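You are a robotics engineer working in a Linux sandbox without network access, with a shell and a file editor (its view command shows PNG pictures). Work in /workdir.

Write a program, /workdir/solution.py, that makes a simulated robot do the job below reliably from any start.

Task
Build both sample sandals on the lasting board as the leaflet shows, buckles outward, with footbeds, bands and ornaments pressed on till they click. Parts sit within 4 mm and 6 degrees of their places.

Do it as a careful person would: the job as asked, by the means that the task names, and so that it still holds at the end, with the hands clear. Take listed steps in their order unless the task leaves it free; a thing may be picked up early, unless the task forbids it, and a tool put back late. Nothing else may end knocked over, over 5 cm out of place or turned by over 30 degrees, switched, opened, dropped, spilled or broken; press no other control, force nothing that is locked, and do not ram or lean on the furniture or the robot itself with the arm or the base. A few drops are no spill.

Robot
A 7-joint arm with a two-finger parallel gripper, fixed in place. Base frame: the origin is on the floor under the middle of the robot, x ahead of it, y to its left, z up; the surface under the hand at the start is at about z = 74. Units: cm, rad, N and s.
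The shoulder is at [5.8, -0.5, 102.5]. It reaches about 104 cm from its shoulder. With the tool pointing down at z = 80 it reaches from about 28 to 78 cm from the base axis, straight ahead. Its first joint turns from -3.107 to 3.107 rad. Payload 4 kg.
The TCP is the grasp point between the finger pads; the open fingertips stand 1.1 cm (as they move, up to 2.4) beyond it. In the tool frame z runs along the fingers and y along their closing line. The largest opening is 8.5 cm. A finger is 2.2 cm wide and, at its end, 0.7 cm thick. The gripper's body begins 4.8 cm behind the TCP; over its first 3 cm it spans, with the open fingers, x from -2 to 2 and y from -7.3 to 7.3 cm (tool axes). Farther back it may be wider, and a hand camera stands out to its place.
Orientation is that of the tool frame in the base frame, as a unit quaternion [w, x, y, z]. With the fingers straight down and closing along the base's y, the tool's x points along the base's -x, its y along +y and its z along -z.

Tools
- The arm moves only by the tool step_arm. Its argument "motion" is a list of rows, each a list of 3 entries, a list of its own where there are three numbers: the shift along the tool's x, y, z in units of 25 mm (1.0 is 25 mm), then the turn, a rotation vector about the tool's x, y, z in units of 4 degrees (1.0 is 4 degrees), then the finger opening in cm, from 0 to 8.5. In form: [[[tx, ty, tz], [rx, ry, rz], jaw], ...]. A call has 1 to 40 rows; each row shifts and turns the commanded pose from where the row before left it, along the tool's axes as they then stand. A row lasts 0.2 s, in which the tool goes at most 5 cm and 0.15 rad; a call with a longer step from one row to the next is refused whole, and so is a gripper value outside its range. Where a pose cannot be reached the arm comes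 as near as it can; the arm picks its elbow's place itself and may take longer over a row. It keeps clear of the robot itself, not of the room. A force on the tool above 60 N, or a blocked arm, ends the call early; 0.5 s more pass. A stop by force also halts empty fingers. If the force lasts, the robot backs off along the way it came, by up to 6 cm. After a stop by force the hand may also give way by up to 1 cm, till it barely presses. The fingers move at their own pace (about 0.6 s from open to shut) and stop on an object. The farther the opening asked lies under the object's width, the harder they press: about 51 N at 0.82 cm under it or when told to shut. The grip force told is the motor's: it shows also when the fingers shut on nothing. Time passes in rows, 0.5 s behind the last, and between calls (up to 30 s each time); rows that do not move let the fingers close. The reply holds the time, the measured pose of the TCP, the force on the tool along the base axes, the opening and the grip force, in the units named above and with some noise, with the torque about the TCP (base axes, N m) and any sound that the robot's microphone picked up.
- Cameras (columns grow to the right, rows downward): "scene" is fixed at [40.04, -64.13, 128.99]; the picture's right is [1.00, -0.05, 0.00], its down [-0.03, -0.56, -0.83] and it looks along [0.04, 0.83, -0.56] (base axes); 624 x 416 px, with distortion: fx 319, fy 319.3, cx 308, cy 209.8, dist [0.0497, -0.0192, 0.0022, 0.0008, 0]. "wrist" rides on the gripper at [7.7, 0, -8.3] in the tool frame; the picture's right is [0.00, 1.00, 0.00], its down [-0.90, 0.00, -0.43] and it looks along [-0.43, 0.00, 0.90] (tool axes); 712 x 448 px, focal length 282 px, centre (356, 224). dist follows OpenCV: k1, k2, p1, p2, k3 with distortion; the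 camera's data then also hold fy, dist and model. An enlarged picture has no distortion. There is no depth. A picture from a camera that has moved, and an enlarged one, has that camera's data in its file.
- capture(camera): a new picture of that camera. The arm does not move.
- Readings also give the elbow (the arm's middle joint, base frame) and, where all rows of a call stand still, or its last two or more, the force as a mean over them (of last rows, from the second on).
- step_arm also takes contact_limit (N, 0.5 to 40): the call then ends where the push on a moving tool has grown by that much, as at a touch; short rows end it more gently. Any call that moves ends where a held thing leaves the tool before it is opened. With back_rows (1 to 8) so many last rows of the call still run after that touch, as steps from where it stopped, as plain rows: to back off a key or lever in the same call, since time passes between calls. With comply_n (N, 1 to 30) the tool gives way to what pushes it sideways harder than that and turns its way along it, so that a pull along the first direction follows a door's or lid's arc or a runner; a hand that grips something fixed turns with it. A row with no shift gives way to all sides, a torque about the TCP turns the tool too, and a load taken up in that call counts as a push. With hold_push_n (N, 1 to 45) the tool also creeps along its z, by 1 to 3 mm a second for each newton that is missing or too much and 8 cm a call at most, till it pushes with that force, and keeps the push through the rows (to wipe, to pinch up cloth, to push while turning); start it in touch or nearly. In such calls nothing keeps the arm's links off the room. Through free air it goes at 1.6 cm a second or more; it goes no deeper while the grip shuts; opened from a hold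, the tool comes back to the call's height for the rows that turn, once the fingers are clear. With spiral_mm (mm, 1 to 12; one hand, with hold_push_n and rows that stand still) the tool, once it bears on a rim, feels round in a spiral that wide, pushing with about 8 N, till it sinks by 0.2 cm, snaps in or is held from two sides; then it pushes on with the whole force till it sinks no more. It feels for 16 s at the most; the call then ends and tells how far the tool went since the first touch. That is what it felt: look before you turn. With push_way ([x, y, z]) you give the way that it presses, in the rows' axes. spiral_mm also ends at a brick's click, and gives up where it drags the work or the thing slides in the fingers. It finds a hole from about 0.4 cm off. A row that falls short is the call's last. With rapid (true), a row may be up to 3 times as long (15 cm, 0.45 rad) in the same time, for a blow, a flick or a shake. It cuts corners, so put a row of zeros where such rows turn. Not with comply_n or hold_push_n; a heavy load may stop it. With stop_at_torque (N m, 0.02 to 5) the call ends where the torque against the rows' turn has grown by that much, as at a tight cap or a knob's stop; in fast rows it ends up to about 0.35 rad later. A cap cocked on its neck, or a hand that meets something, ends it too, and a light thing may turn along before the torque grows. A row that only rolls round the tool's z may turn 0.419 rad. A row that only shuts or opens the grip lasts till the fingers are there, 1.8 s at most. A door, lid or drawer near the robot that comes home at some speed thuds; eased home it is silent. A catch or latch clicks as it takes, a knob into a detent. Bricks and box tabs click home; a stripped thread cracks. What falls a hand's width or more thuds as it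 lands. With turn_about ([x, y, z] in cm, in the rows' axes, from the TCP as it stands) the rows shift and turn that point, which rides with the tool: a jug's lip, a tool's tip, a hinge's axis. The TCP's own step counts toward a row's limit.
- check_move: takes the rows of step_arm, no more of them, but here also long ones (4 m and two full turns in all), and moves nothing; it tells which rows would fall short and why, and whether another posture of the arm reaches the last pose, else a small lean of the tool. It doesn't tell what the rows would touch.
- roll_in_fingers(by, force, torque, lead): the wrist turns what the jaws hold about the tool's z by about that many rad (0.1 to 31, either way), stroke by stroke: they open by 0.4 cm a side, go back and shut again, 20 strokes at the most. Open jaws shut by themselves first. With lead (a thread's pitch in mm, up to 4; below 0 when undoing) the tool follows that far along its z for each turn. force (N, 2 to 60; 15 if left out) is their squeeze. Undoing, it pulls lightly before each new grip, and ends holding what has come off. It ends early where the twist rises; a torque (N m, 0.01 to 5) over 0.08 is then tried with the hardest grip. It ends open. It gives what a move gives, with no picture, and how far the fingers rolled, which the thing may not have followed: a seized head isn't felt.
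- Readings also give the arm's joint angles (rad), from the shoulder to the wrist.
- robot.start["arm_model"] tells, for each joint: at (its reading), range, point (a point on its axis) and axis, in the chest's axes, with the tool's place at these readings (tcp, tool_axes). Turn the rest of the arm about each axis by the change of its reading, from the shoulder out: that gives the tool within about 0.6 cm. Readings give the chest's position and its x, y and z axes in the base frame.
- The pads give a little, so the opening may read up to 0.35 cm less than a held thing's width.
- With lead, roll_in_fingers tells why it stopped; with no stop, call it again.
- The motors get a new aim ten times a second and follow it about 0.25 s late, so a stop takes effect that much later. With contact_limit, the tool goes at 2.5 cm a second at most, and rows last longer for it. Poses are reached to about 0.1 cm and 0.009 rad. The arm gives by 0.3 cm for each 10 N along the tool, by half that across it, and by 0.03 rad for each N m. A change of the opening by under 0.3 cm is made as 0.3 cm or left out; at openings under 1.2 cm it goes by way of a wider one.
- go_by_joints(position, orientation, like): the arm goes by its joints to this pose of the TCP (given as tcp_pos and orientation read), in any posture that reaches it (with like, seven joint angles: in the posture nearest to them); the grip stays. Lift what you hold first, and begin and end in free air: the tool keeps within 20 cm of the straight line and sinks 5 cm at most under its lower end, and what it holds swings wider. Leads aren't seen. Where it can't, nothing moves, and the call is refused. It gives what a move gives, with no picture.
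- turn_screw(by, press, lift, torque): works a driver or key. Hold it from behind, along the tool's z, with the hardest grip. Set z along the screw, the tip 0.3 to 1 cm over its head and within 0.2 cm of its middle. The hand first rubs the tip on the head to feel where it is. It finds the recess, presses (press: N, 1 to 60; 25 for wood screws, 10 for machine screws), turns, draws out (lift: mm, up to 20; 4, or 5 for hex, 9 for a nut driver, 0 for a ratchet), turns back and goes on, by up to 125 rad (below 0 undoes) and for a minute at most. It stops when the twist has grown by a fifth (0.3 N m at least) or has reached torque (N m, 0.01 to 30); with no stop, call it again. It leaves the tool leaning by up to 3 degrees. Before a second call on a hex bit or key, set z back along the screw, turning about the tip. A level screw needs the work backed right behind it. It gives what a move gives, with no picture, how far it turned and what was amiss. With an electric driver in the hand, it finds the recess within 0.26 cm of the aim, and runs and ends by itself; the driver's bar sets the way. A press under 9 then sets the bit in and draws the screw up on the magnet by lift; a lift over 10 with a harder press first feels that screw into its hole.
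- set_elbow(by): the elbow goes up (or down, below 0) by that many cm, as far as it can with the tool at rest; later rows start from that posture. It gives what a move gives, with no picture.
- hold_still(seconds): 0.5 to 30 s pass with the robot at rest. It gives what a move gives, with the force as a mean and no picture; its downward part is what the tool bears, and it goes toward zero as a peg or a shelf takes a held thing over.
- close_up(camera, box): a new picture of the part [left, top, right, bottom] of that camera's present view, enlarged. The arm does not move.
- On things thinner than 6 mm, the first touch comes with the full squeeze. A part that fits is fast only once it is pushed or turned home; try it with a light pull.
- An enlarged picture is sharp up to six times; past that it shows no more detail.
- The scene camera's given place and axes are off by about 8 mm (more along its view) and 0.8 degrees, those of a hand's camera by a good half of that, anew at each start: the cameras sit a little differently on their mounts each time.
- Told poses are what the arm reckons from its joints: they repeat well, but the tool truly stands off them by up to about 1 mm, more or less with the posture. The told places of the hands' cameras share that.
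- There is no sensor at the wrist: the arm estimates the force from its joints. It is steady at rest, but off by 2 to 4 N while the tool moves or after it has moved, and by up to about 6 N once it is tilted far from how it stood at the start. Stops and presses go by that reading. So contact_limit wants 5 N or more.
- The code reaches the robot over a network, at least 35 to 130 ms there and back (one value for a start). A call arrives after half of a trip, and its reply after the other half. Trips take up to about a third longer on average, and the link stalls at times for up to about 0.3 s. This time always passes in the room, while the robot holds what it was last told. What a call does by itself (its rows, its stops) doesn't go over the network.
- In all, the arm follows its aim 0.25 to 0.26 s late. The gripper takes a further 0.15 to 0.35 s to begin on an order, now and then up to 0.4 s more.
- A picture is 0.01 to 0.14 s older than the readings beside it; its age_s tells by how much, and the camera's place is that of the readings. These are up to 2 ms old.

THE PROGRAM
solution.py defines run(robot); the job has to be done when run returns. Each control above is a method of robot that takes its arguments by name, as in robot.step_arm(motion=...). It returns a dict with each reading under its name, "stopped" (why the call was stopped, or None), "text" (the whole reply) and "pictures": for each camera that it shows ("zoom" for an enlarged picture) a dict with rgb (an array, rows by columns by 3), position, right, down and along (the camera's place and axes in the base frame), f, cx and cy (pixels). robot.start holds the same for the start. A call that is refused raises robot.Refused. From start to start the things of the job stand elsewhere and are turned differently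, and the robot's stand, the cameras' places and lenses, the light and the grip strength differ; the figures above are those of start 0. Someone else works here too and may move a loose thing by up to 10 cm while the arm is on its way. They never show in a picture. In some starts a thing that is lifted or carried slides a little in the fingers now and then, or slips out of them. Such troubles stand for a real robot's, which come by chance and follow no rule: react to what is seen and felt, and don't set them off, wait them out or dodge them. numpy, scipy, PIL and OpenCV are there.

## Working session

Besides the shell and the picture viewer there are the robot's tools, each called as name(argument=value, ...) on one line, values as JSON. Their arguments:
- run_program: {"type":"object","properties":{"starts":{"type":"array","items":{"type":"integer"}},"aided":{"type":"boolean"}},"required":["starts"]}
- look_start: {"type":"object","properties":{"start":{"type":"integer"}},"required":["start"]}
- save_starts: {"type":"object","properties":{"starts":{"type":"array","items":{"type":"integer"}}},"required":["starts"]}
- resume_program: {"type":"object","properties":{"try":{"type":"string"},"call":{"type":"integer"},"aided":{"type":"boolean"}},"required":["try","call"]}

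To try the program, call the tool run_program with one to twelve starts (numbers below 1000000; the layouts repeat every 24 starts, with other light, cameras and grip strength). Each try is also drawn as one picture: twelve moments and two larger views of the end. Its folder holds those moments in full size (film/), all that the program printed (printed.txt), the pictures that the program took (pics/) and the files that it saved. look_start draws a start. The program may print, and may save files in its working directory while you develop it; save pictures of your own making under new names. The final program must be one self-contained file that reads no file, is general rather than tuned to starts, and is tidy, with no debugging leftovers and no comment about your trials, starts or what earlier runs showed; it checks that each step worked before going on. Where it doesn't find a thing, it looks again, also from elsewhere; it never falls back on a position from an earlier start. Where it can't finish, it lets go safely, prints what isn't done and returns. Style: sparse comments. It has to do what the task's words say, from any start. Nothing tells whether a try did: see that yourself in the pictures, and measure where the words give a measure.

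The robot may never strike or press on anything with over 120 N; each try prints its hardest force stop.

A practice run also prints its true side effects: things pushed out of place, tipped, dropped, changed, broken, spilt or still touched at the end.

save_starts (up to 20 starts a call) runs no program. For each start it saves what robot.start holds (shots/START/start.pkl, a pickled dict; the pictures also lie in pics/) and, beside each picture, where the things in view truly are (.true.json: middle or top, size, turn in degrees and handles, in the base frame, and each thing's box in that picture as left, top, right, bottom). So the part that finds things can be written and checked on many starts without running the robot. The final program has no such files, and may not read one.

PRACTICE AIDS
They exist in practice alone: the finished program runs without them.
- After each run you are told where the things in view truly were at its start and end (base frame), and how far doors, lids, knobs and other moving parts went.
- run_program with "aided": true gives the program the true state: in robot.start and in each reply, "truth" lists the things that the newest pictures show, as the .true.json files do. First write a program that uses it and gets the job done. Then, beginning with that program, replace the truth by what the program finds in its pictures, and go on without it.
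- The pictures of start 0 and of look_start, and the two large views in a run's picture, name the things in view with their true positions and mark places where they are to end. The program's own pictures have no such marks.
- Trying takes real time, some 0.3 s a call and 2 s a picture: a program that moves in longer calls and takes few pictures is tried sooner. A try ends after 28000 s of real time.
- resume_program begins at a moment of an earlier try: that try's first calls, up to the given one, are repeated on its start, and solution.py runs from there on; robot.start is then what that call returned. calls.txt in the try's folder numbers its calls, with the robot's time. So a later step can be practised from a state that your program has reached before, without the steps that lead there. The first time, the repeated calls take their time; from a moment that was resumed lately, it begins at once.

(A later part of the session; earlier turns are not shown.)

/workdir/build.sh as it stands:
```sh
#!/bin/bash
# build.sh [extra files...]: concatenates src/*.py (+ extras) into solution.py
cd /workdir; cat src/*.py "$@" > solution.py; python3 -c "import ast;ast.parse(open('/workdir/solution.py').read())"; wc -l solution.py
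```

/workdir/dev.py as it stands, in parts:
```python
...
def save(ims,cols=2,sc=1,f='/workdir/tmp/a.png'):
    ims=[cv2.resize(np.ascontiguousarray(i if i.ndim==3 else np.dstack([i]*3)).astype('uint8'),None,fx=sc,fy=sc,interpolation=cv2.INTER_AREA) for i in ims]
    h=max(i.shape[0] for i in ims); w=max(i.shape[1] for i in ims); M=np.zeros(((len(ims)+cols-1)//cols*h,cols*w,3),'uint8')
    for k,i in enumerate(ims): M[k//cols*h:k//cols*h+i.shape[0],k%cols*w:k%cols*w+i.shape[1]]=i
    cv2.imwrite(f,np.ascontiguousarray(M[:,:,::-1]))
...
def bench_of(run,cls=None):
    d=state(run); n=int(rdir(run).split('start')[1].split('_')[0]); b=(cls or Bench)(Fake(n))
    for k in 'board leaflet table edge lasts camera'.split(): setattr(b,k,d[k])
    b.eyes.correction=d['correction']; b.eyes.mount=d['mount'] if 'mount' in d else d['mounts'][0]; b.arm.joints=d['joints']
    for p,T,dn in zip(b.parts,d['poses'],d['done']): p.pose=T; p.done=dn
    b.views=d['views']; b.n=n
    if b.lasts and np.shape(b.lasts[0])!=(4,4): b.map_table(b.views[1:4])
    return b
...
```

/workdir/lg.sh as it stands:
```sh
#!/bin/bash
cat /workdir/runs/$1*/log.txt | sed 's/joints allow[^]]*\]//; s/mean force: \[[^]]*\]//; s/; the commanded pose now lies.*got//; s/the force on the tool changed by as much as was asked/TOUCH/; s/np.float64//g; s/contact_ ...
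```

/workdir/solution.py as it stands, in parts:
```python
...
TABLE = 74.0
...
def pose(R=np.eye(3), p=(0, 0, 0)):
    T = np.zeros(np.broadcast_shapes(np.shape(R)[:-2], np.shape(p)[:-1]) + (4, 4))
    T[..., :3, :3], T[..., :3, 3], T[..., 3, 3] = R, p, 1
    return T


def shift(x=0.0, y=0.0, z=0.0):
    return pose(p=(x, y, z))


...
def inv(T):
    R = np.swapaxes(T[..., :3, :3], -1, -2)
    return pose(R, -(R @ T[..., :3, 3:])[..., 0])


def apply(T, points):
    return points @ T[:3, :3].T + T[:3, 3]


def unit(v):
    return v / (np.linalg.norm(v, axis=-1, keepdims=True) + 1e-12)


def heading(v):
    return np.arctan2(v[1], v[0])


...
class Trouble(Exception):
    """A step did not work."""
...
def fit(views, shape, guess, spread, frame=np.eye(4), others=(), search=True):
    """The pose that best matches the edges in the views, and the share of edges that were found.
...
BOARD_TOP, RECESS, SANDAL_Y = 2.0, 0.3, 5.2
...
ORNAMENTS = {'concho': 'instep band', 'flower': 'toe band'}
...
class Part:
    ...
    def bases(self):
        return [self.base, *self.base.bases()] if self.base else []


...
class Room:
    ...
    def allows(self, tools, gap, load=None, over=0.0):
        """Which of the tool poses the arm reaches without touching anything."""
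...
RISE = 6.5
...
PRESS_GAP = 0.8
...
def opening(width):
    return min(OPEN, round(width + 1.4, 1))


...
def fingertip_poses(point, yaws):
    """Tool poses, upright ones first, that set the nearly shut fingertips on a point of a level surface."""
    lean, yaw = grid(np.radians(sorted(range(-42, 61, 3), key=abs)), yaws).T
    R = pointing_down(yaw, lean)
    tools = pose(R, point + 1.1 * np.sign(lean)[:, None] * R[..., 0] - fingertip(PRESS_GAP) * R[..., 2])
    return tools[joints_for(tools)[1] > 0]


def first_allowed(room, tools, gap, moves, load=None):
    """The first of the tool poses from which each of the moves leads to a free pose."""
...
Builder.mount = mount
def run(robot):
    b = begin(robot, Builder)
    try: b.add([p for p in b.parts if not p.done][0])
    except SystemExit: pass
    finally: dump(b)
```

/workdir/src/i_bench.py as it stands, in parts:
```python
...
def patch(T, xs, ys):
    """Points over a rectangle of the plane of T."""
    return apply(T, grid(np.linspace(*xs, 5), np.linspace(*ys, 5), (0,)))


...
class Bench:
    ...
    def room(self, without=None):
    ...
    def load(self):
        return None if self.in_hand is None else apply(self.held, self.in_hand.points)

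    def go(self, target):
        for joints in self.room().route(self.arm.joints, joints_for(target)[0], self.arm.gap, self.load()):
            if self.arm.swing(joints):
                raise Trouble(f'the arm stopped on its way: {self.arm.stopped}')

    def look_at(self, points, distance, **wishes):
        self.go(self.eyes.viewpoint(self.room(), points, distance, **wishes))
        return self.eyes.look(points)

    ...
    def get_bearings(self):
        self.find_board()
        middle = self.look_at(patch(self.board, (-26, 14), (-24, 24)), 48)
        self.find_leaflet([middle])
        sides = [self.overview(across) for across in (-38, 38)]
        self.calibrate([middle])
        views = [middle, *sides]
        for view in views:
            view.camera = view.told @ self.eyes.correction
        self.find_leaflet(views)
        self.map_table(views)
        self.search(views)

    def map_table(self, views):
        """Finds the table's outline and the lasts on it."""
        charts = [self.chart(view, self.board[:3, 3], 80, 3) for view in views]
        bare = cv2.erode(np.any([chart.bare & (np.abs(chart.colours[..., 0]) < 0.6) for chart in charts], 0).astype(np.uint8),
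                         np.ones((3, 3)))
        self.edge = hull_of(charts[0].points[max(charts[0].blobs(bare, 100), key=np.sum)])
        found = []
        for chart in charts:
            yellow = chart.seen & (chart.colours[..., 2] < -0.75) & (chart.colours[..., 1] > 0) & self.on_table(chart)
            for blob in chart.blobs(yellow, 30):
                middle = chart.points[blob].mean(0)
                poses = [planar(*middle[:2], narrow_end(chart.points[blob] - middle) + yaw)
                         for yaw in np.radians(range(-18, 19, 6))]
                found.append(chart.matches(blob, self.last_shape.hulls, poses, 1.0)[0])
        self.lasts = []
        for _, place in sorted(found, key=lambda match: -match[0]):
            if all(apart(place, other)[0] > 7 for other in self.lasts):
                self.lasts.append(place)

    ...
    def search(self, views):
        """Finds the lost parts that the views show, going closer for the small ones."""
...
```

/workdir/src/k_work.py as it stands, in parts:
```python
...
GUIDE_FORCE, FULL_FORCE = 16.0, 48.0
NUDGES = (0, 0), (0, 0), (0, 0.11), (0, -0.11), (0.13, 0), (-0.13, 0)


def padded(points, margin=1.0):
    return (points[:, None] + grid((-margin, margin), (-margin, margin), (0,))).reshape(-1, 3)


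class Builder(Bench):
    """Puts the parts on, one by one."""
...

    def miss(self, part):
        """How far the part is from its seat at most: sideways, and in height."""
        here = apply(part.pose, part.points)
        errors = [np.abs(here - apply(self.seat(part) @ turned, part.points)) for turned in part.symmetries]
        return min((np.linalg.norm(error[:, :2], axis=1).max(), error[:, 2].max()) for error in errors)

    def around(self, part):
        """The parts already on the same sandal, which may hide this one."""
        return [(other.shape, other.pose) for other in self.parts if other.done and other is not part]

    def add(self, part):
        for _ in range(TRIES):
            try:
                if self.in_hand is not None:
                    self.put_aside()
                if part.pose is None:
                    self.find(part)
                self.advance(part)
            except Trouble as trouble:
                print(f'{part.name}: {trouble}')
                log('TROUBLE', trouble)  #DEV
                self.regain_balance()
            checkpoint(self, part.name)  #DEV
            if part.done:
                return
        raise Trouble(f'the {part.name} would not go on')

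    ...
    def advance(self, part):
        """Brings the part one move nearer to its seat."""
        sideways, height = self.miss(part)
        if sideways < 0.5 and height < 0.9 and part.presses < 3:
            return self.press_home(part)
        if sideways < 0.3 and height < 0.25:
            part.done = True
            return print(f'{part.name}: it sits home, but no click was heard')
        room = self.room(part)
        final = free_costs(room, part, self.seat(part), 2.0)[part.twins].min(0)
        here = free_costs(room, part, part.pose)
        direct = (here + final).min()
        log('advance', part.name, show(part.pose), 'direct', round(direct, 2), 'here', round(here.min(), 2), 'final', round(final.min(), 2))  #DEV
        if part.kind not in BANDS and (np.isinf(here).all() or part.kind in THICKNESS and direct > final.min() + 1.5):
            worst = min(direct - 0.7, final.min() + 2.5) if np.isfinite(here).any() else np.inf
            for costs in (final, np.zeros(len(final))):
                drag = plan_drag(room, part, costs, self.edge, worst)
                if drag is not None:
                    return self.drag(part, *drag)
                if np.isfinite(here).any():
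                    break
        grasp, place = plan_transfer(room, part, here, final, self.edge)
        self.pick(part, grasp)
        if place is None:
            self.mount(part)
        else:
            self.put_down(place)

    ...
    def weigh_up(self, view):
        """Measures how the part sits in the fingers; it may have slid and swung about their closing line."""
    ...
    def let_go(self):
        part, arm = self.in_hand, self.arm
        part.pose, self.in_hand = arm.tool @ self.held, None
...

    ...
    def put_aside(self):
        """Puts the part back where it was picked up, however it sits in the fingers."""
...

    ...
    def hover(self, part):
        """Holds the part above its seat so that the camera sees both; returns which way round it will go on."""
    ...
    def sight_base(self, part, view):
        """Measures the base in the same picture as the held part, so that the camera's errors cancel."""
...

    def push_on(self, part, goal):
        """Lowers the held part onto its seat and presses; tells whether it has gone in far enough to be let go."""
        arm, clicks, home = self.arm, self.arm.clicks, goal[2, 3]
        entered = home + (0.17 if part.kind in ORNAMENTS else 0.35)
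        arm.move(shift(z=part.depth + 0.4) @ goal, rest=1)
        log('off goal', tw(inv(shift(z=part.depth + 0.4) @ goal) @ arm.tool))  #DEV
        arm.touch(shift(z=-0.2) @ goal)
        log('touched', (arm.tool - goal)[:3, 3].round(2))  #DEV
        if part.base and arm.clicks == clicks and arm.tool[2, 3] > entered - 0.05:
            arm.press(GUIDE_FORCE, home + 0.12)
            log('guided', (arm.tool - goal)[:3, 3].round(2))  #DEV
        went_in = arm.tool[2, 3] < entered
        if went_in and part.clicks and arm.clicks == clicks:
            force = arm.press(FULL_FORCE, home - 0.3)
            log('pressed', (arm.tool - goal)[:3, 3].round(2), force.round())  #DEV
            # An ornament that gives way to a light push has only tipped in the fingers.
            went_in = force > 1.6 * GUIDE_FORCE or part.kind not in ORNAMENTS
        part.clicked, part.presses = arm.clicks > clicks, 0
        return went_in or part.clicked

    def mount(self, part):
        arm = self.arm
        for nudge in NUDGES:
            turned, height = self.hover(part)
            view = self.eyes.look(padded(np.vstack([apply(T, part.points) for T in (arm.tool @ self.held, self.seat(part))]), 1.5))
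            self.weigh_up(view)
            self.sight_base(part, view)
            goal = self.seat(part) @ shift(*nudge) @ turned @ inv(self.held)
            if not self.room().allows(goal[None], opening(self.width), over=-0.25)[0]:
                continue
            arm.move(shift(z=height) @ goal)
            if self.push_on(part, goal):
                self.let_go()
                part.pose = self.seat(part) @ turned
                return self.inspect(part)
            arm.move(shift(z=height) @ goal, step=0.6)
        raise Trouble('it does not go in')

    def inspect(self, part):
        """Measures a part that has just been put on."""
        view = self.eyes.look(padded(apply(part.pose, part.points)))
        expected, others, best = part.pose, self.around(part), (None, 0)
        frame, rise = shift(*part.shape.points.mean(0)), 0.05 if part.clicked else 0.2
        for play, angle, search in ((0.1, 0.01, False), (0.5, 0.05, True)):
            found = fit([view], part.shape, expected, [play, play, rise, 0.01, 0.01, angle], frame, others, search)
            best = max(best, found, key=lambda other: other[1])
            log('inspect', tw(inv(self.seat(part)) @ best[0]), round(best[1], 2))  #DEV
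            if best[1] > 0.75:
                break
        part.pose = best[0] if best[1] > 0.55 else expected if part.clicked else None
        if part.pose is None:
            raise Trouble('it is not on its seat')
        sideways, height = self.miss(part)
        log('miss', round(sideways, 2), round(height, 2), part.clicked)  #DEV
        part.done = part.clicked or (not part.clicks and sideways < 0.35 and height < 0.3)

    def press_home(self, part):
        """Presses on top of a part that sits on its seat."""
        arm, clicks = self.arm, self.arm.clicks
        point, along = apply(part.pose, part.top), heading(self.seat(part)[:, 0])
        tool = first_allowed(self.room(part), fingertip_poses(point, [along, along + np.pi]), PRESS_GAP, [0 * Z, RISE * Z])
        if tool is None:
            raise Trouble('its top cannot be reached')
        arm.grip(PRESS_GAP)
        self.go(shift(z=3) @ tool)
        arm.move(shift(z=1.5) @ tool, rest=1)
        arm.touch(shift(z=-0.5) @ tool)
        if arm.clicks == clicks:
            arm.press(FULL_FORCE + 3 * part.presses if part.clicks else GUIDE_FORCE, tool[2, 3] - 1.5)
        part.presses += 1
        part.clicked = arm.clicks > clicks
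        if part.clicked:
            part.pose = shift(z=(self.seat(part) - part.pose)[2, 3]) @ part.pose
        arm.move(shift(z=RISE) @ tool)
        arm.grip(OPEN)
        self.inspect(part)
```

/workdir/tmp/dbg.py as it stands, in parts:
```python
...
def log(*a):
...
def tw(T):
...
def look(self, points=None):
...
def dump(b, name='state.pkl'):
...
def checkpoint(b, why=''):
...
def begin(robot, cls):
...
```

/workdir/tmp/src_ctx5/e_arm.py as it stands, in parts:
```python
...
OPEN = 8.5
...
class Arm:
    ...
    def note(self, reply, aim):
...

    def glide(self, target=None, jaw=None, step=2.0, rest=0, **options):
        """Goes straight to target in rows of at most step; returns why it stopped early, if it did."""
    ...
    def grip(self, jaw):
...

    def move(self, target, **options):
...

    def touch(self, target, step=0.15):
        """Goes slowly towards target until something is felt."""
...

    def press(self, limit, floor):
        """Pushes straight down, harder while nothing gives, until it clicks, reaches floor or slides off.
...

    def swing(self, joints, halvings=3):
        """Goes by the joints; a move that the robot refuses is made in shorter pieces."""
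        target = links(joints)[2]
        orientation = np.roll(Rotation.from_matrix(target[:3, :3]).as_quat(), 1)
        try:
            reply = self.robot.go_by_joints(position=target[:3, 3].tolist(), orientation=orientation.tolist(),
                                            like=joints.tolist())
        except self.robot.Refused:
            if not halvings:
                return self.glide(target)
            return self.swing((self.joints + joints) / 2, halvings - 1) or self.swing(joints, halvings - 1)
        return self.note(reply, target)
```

```bash
cd /workdir && ./lg.sh 025_start6 | grep "hold_push\|SPIRAL\|touched\|in hand\|base (" | cut -c1-420; cat > tmp/t2.py <<'E'
exec(open('dev.py').read())
b=bench_of('025_start6'); V=b.views
save([V[5].rgb, V[4].rgb],cols=2)
E
python3 tmp/t2.py
```

```text
[241] in hand 3 [-0.97 0.06 0.79 | 0.2 12.2 0.0] 0.91
[241] base (66.89,12.76,77.50 y89.5 t0.3) [0.03 0.04 -0.04 | -0.0 -0.0 0.2] 0.93
[244] touched (0.25, 0) [-0.24 -0.01  0.7 ]
[245]  s 2 {'hold_push_n': 10, 'spiral_mm': 4, 'push_way': [-0.56, 0.0, 0.83]} [63.14, 12.83, 82.25] F [2.3, 0.4, 1.1] gap 5.6 44.5 stopped in row 2: it sank and bears again, or is held from two sides; the commanded pose is now the measured one   the tool went since the first touch: [0.27, 0.11, -0.56] stopped in row 2: it sank and bears again, or is held from two sides; the commanded pose is now the measured one
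[245] SPIRAL [0.05 0.14 0.14] [0.12 -0.14 -0.09 | -0.3 0.3 0.0] 467.1
[249] in hand 0 [0.02 0.06 -0.05 | 0.5 0.5 0.3] 0.9
[249] base (66.92,12.80,77.46 y89.7 t0.3) [0.05 0.12 0.00 | -0.0 0.0 0.4] 0.95
[252] touched (0, 0.25) [ 0.05 -0.21  0.78]
[253]  s 2 {'hold_push_n': 10, 'spiral_mm': 4, 'push_way': [-0.55, -0.01, 0.83]} [62.88, 12.45, 82.1] F [0.8, 1.4, 11.9] gap 5.56 43.6    the tool went since the first touch: [-0.34, -0.13, -0.11]
[253] SPIRAL [-0.28 -0.39  0.04] [-0.21 0.39 -0.18 | 0.7 0.9 0.2] 499.5
[256] in hand 11 [-0.27 0.02 -0.04 | 0.8 8.4 0.4] 0.87
[256] base (66.97,12.91,77.46 y90.1 t0.3) [-0.09 -0.21 -0.02 | -0.0 0.0 0.0] 0.9
[259] touched (-0.2, -0.2) [0.26 0.19 0.79]
[260]  s 2 {'hold_push_n': 10, 'spiral_mm': 4, 'push_way': [-0.42, -0.02, 0.91]} [63.12, 12.5, 82.2] F [1.9, -0.4, 0.0] gap 5.53 41.8 stopped in row 2: it sank and bears again, or is held from two sides; the commanded pose is now the measured one   the tool went since the first touch: [-0.48, -0.33, -0.68] stopped in row 2: it sank and bears again, or is held from two sides; the commanded pose is now the measured one
[260] SPIRAL [-0.21 -0.15  0.08] [-0.16 0.15 -0.16 | 0.5 0.3 -0.0] 513.4
[263] in hand 5 [-0.74 -0.03 -0.12 | -0.3 21.2 -0.2] 0.94
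[263] base (66.87,12.71,77.45 y90.1 t0.3) [0.03 -0.02 -0.02 | 0.0 0.0 -0.1] 0.96
[266] touched (0.15, -0.15) [-0.15  0.16  0.7 ]
[267]  s 2 {'hold_push_n': 10, 'spiral_mm': 4, 'push_way': [-0.06, -0.02, 1.0]} [64.13, 12.49, 82.18] F [1.2, -0.5, 2.1] gap 5.53 40.6 stopped in row 2: it sank and bears again, or is held from two sides; the commanded pose is now the measured one   the tool went since the first touch: [0.16, -0.28, -0.53] stopped in row 2: it sank and bears again, or is held from two sides; the commanded pose is now the measured one
[267] SPIRAL [ 0.02 -0.12  0.15] [0.03 0.12 -0.15 | 0.3 0.4 -0.2] 528.1
```

View /workdir/tmp/a.png

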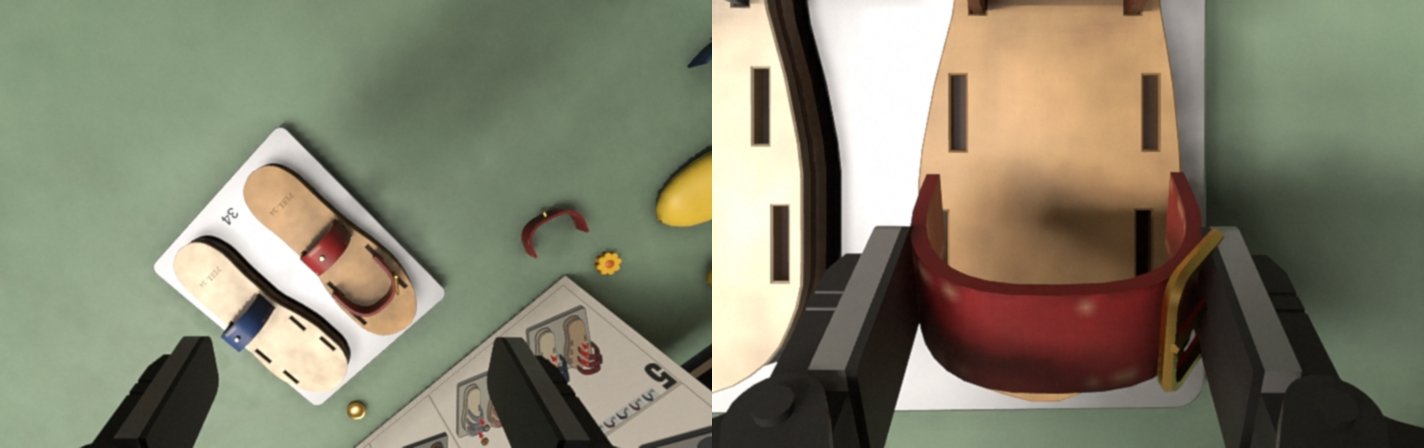

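```bash
cd /workdir && python3 - <<'E'
f='src/k_work.py'
s=open(f).read()
def between(a,b,new):
    global s
    i=s.index(a); j=s.index(b,i+1) if b else len(s); s=s[:i]+new+s[j:]
def sub(a,b):
    global s
    assert a in s,a; s=s.replace(a,b,1)
sub("NUDGES = (0, 0), (0, 0), (0, 0.11), (0, -0.11), (0.13, 0), (-0.13, 0)\n","")
between('    def push_on','    def inspect','''    def push_on(self, part, goal):
        """Lowers the held part onto its seat and presses; tells whether it has gone in far enough to be let go."""
        arm, clicks, home = self.arm, self.arm.clicks, goal[2, 3]
        entered = home + (0.17 if part.kind in ORNAMENTS else 0.35 if part.base else 0.55)

        def on_rim():
            return arm.clicks == clicks and entered - 0.05 < arm.tool[2, 3] < home + part.depth + 0.3

        arm.touch(shift(z=part.depth + 0.5) @ goal, step=0.4)
        if not arm.stopped:
            arm.glide(rest=1)
            arm.touch(shift(z=-0.2) @ goal)
        log('touched', (arm.tool - goal)[:3, 3].round(2))  #DEV
        if part.base and on_rim():
            arm.press(GUIDE_FORCE, home + 0.12)
            log('guided', (arm.tool - goal)[:3, 3].round(2))  #DEV
        if part.base and on_rim():
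            arm.feel_round(GUIDE_FORCE)
            log('felt', (arm.tool - goal)[:3, 3].round(2))  #DEV
        went_in = arm.tool[2, 3] < entered
        if went_in and part.clicks and arm.clicks == clicks:
            force = arm.press(FULL_FORCE, home - 0.3)
            log('pressed', (arm.tool - goal)[:3, 3].round(2), force.round())  #DEV
        part.clicked, part.presses = arm.clicks > clicks, 0
        if went_in and part.clicks and not part.clicked:
            # It may only have given way in the fingers.
            self.weigh_up(self.eyes.look(padded(apply(arm.tool, self.load()))))
            sideways, height = self.miss(part, arm.tool @ self.held)
            log('unclicked', round(sideways, 2), round(height, 2))  #DEV
            went_in = sideways < 0.5 and height < part.depth - 0.15
        return went_in or part.clicked

    def mount(self, part):
        arm = self.arm
        for _ in range(4):
            turned, height = self.hover(part)
            view = self.eyes.look(padded(np.vstack([apply(T, part.points) for T in (arm.tool @ self.held, self.seat(part))]), 1.5))
            self.weigh_up(view)
            self.sight_base(part, view)
            goal = self.seat(part) @ turned @ inv(self.held)
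            if not self.room().allows(goal[None], opening(self.width), over=-0.25)[0]:
                continue
            arm.move(shift(z=height) @ goal)
            if self.push_on(part, goal):
                self.let_go()
                part.pose = self.seat(part) @ turned
                return self.inspect(part)
            arm.move(shift(z=height + goal[2, 3] - arm.aim[2, 3]) @ arm.aim, step=0.6)
        raise Trouble('it does not go in')

''')
sub('''    def miss(self, part):
        """How far the part is from its seat at most: sideways, and in height."""
        here = apply(part.pose, part.points)''','''    def miss(self, part, place):
        """How far a part at the place is from its seat at most: sideways, and in height."""
        here = apply(place, part.points)''')
s=s.replace('self.miss(part)','self.miss(part, part.pose)')
sub("(not part.clicks and sideways < 0.35 and height < 0.3)","(not part.clicks and sideways < (0.35 if part.base else 0.21) and height < 0.3)")
between('    def press_home',None,'''    def press_home(self, part):
        """Presses on top of a part that sits on its seat; an outsole is also eased into its recess."""
        arm, clicks, seat = self.arm, self.arm.clicks, self.seat(part)
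        spots = [part.top] if part.base else [part.top + x * X for x in (-9.5, 0, 3)]
        spot = max(spots, key=lambda spot: np.linalg.norm(apply(seat, spot) - apply(part.pose, spot)))
        point, along = apply(part.pose, spot), heading(seat[:, 0])
        tool = first_allowed(self.room(part), fingertip_poses(point, [along, along + np.pi]), PRESS_GAP, [0 * Z, RISE * Z])
        if tool is None:
            raise Trouble('its top cannot be reached')
        arm.grip(PRESS_GAP)
        self.go(shift(z=3) @ tool)
        arm.move(shift(z=1.5) @ tool, rest=1)
        arm.touch(shift(z=-0.5) @ tool)
        if not part.base:
            way = (apply(seat, spot) - point) * [1, 1, 0]
            arm.move(shift(z=-0.15) @ arm.aim)
            arm.move(shift(*(way + 0.15 * unit(way))) @ arm.aim, step=0.15, rest=1)
        elif arm.clicks == clicks:
            arm.press(FULL_FORCE + 3 * part.presses if part.clicks else GUIDE_FORCE, tool[2, 3] - 1.5)
        part.presses += 1
        part.clicked = arm.clicks > clicks
        if part.clicked:
            part.pose = shift(z=(seat - part.pose)[2, 3]) @ part.pose
        arm.move(shift(z=RISE) @ arm.aim)
        arm.grip(OPEN)
        self.inspect(part)

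    def check(self):
        """Looks the finished sandals over against the board; returns the parts that do not sit right."""
        self.arm.grip(OPEN)
        area = patch(self.board @ shift(z=BOARD_TOP + 3), (-13, 13), (-11, 11))
        views = [self.look_at(area, 25, yaw=heading(self.board[:, 0]) + yaw) for yaw in (0, np.pi / 2)]
        misses = {part: np.inf for part in self.parts if part.clicks}
        for view in views:
            board = fit([view], self.board_shape, self.board, [0.5, 0.5, 0.15, 0.005, 0.005, 0.02], others=self.around(None))[0]
            for part in misses:
                seat = functools.reduce(np.matmul, [other.seat for other in [part, *part.bases()][::-1]], board)
                with contextlib.suppress(Trouble):
                    place, share = fit([view], part.shape, board @ inv(self.board) @ part.pose,
                                       [0.3, 0.3, 0.1, 0.01, 0.01, 0.05], others=self.around(part))
                    log('check', part.name, tw(inv(seat) @ place), round(share, 2))  #DEV
                    if share > 0.5:
                        misses[part] = min(misses[part], np.linalg.norm((place - seat)[:3, 3]))
        return [part for part in misses if misses[part] > 0.4]

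    def stand_clear(self):
        """Leaves the hand empty, open and well above the bench."""
        arm = self.arm
        if self.in_hand is not None:
            try:
                self.put_aside()
            except Trouble:
                arm.glide(shift(z=TABLE - arm.tool[2, 3]) @ arm.tool, step=0.5, contact_limit=6)
                self.let_go()
        if arm.tool[2, 3] < TABLE + 20:
            for up in (14, 9, 4):
                if self.room().allows(shift(z=up) @ arm.aim[None], arm.jaw)[0]:
                    arm.glide(shift(z=up) @ arm.aim)
                    break
        arm.grip(OPEN)
''')
open(f,'w').write(s)
f='src/e_arm.py'; s=open(f).read()
sub('''    def swing(self''','''    def feel_round(self, force):
        """Feels round in a small spiral for the hole under the held part."""
        reply = self.robot.step_arm(motion=[[[0, 0, 0], [0, 0, 0], float(self.jaw)]] * 2, hold_push_n=force,
                                    spiral_mm=3, push_way=(-self.tool[2, :3]).tolist())
        self.note(reply, self.aim + pose(p=reply['tcp_pos']) - pose(p=self.tool[:3, 3]))

    def swing(self''')
open(f,'w').write(s)
open('src/z_run.py','w').write('''

def run(robot):
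    builder = begin(robot, Builder)  #DEV builder = Builder(robot)
    try:
        builder.survey()
        for part in builder.parts:
            builder.add(part)
        for part in builder.check():
            print(f'The {part.name} went on, but was not seen to sit right at the end.')
    except (Trouble, robot.Refused) as trouble:
        print(f'Stopped: {trouble}.')
    with contextlib.suppress(Trouble, robot.Refused):
        builder.stand_clear()
    missing = [part.name for part in builder.parts if not part.done]
    print(f"Not done: {', '.join(missing)}." if missing else 'Both sandals are built.')
    dump(builder)  #DEV
''')
f='src/i_bench.py'; s=open(f).read()
sub('''    def map_table(''','''    def survey(self):
        for tries_left in (2, 1, 0):
            try:
                return self.get_bearings()
            except Trouble:
                if not tries_left:
                    raise

    def map_table(''')
sub('''        self.search(views)

''','''        self.search(views)
        checkpoint(self, 'survey')  #DEV

''')
sub('''    def survey(self):
''','''    def survey(self):
        if self.edge is not None: return  #DEV
''')
open(f,'w').write(s)
f='src/k_work.py'; s=open(f).read()
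sub('''    def add(self, part):
''','''    def add(self, part):
        if part.done: return  #DEV
''')
open(f,'w').write(s)
open('final.sh','w').write('''#!/bin/bash
# final build: no dev lines
cd /workdir; cat src/*.py | python3 -c "
import sys,re
for l in sys.stdin:
    m=re.match(r'(\\\\s*).*#DEV ?(.*)\\\\n',l)
    if not m: sys.stdout.write(l)
    elif m[2]: print(m[1]+m[2])
" > solution.py; python3 -c "import ast;ast.parse(open('/workdir/solution.py').read())"; wc -l solution.py; grep -c DEV solution.py
''')
E
chmod +x final.sh; ./final.sh; tail -18 solution.py; ./build.sh tmp/dbg.py
```

```text
1879 solution.py
0
                    break
        arm.grip(OPEN)


def run(robot):
    builder = Builder(robot)
    try:
        builder.survey()
        for part in builder.parts:
            builder.add(part)
        for part in builder.check():
            print(f'The {part.name} went on, but was not seen to sit right at the end.')
    except (Trouble, robot.Refused) as trouble:
        print(f'Stopped: {trouble}.')
    with contextlib.suppress(Trouble, robot.Refused):
        builder.stand_clear()
    missing = [part.name for part in builder.parts if not part.done]
    print(f"Not done: {', '.join(missing)}." if missing else 'Both sandals are built.')
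1950 solution.py
```

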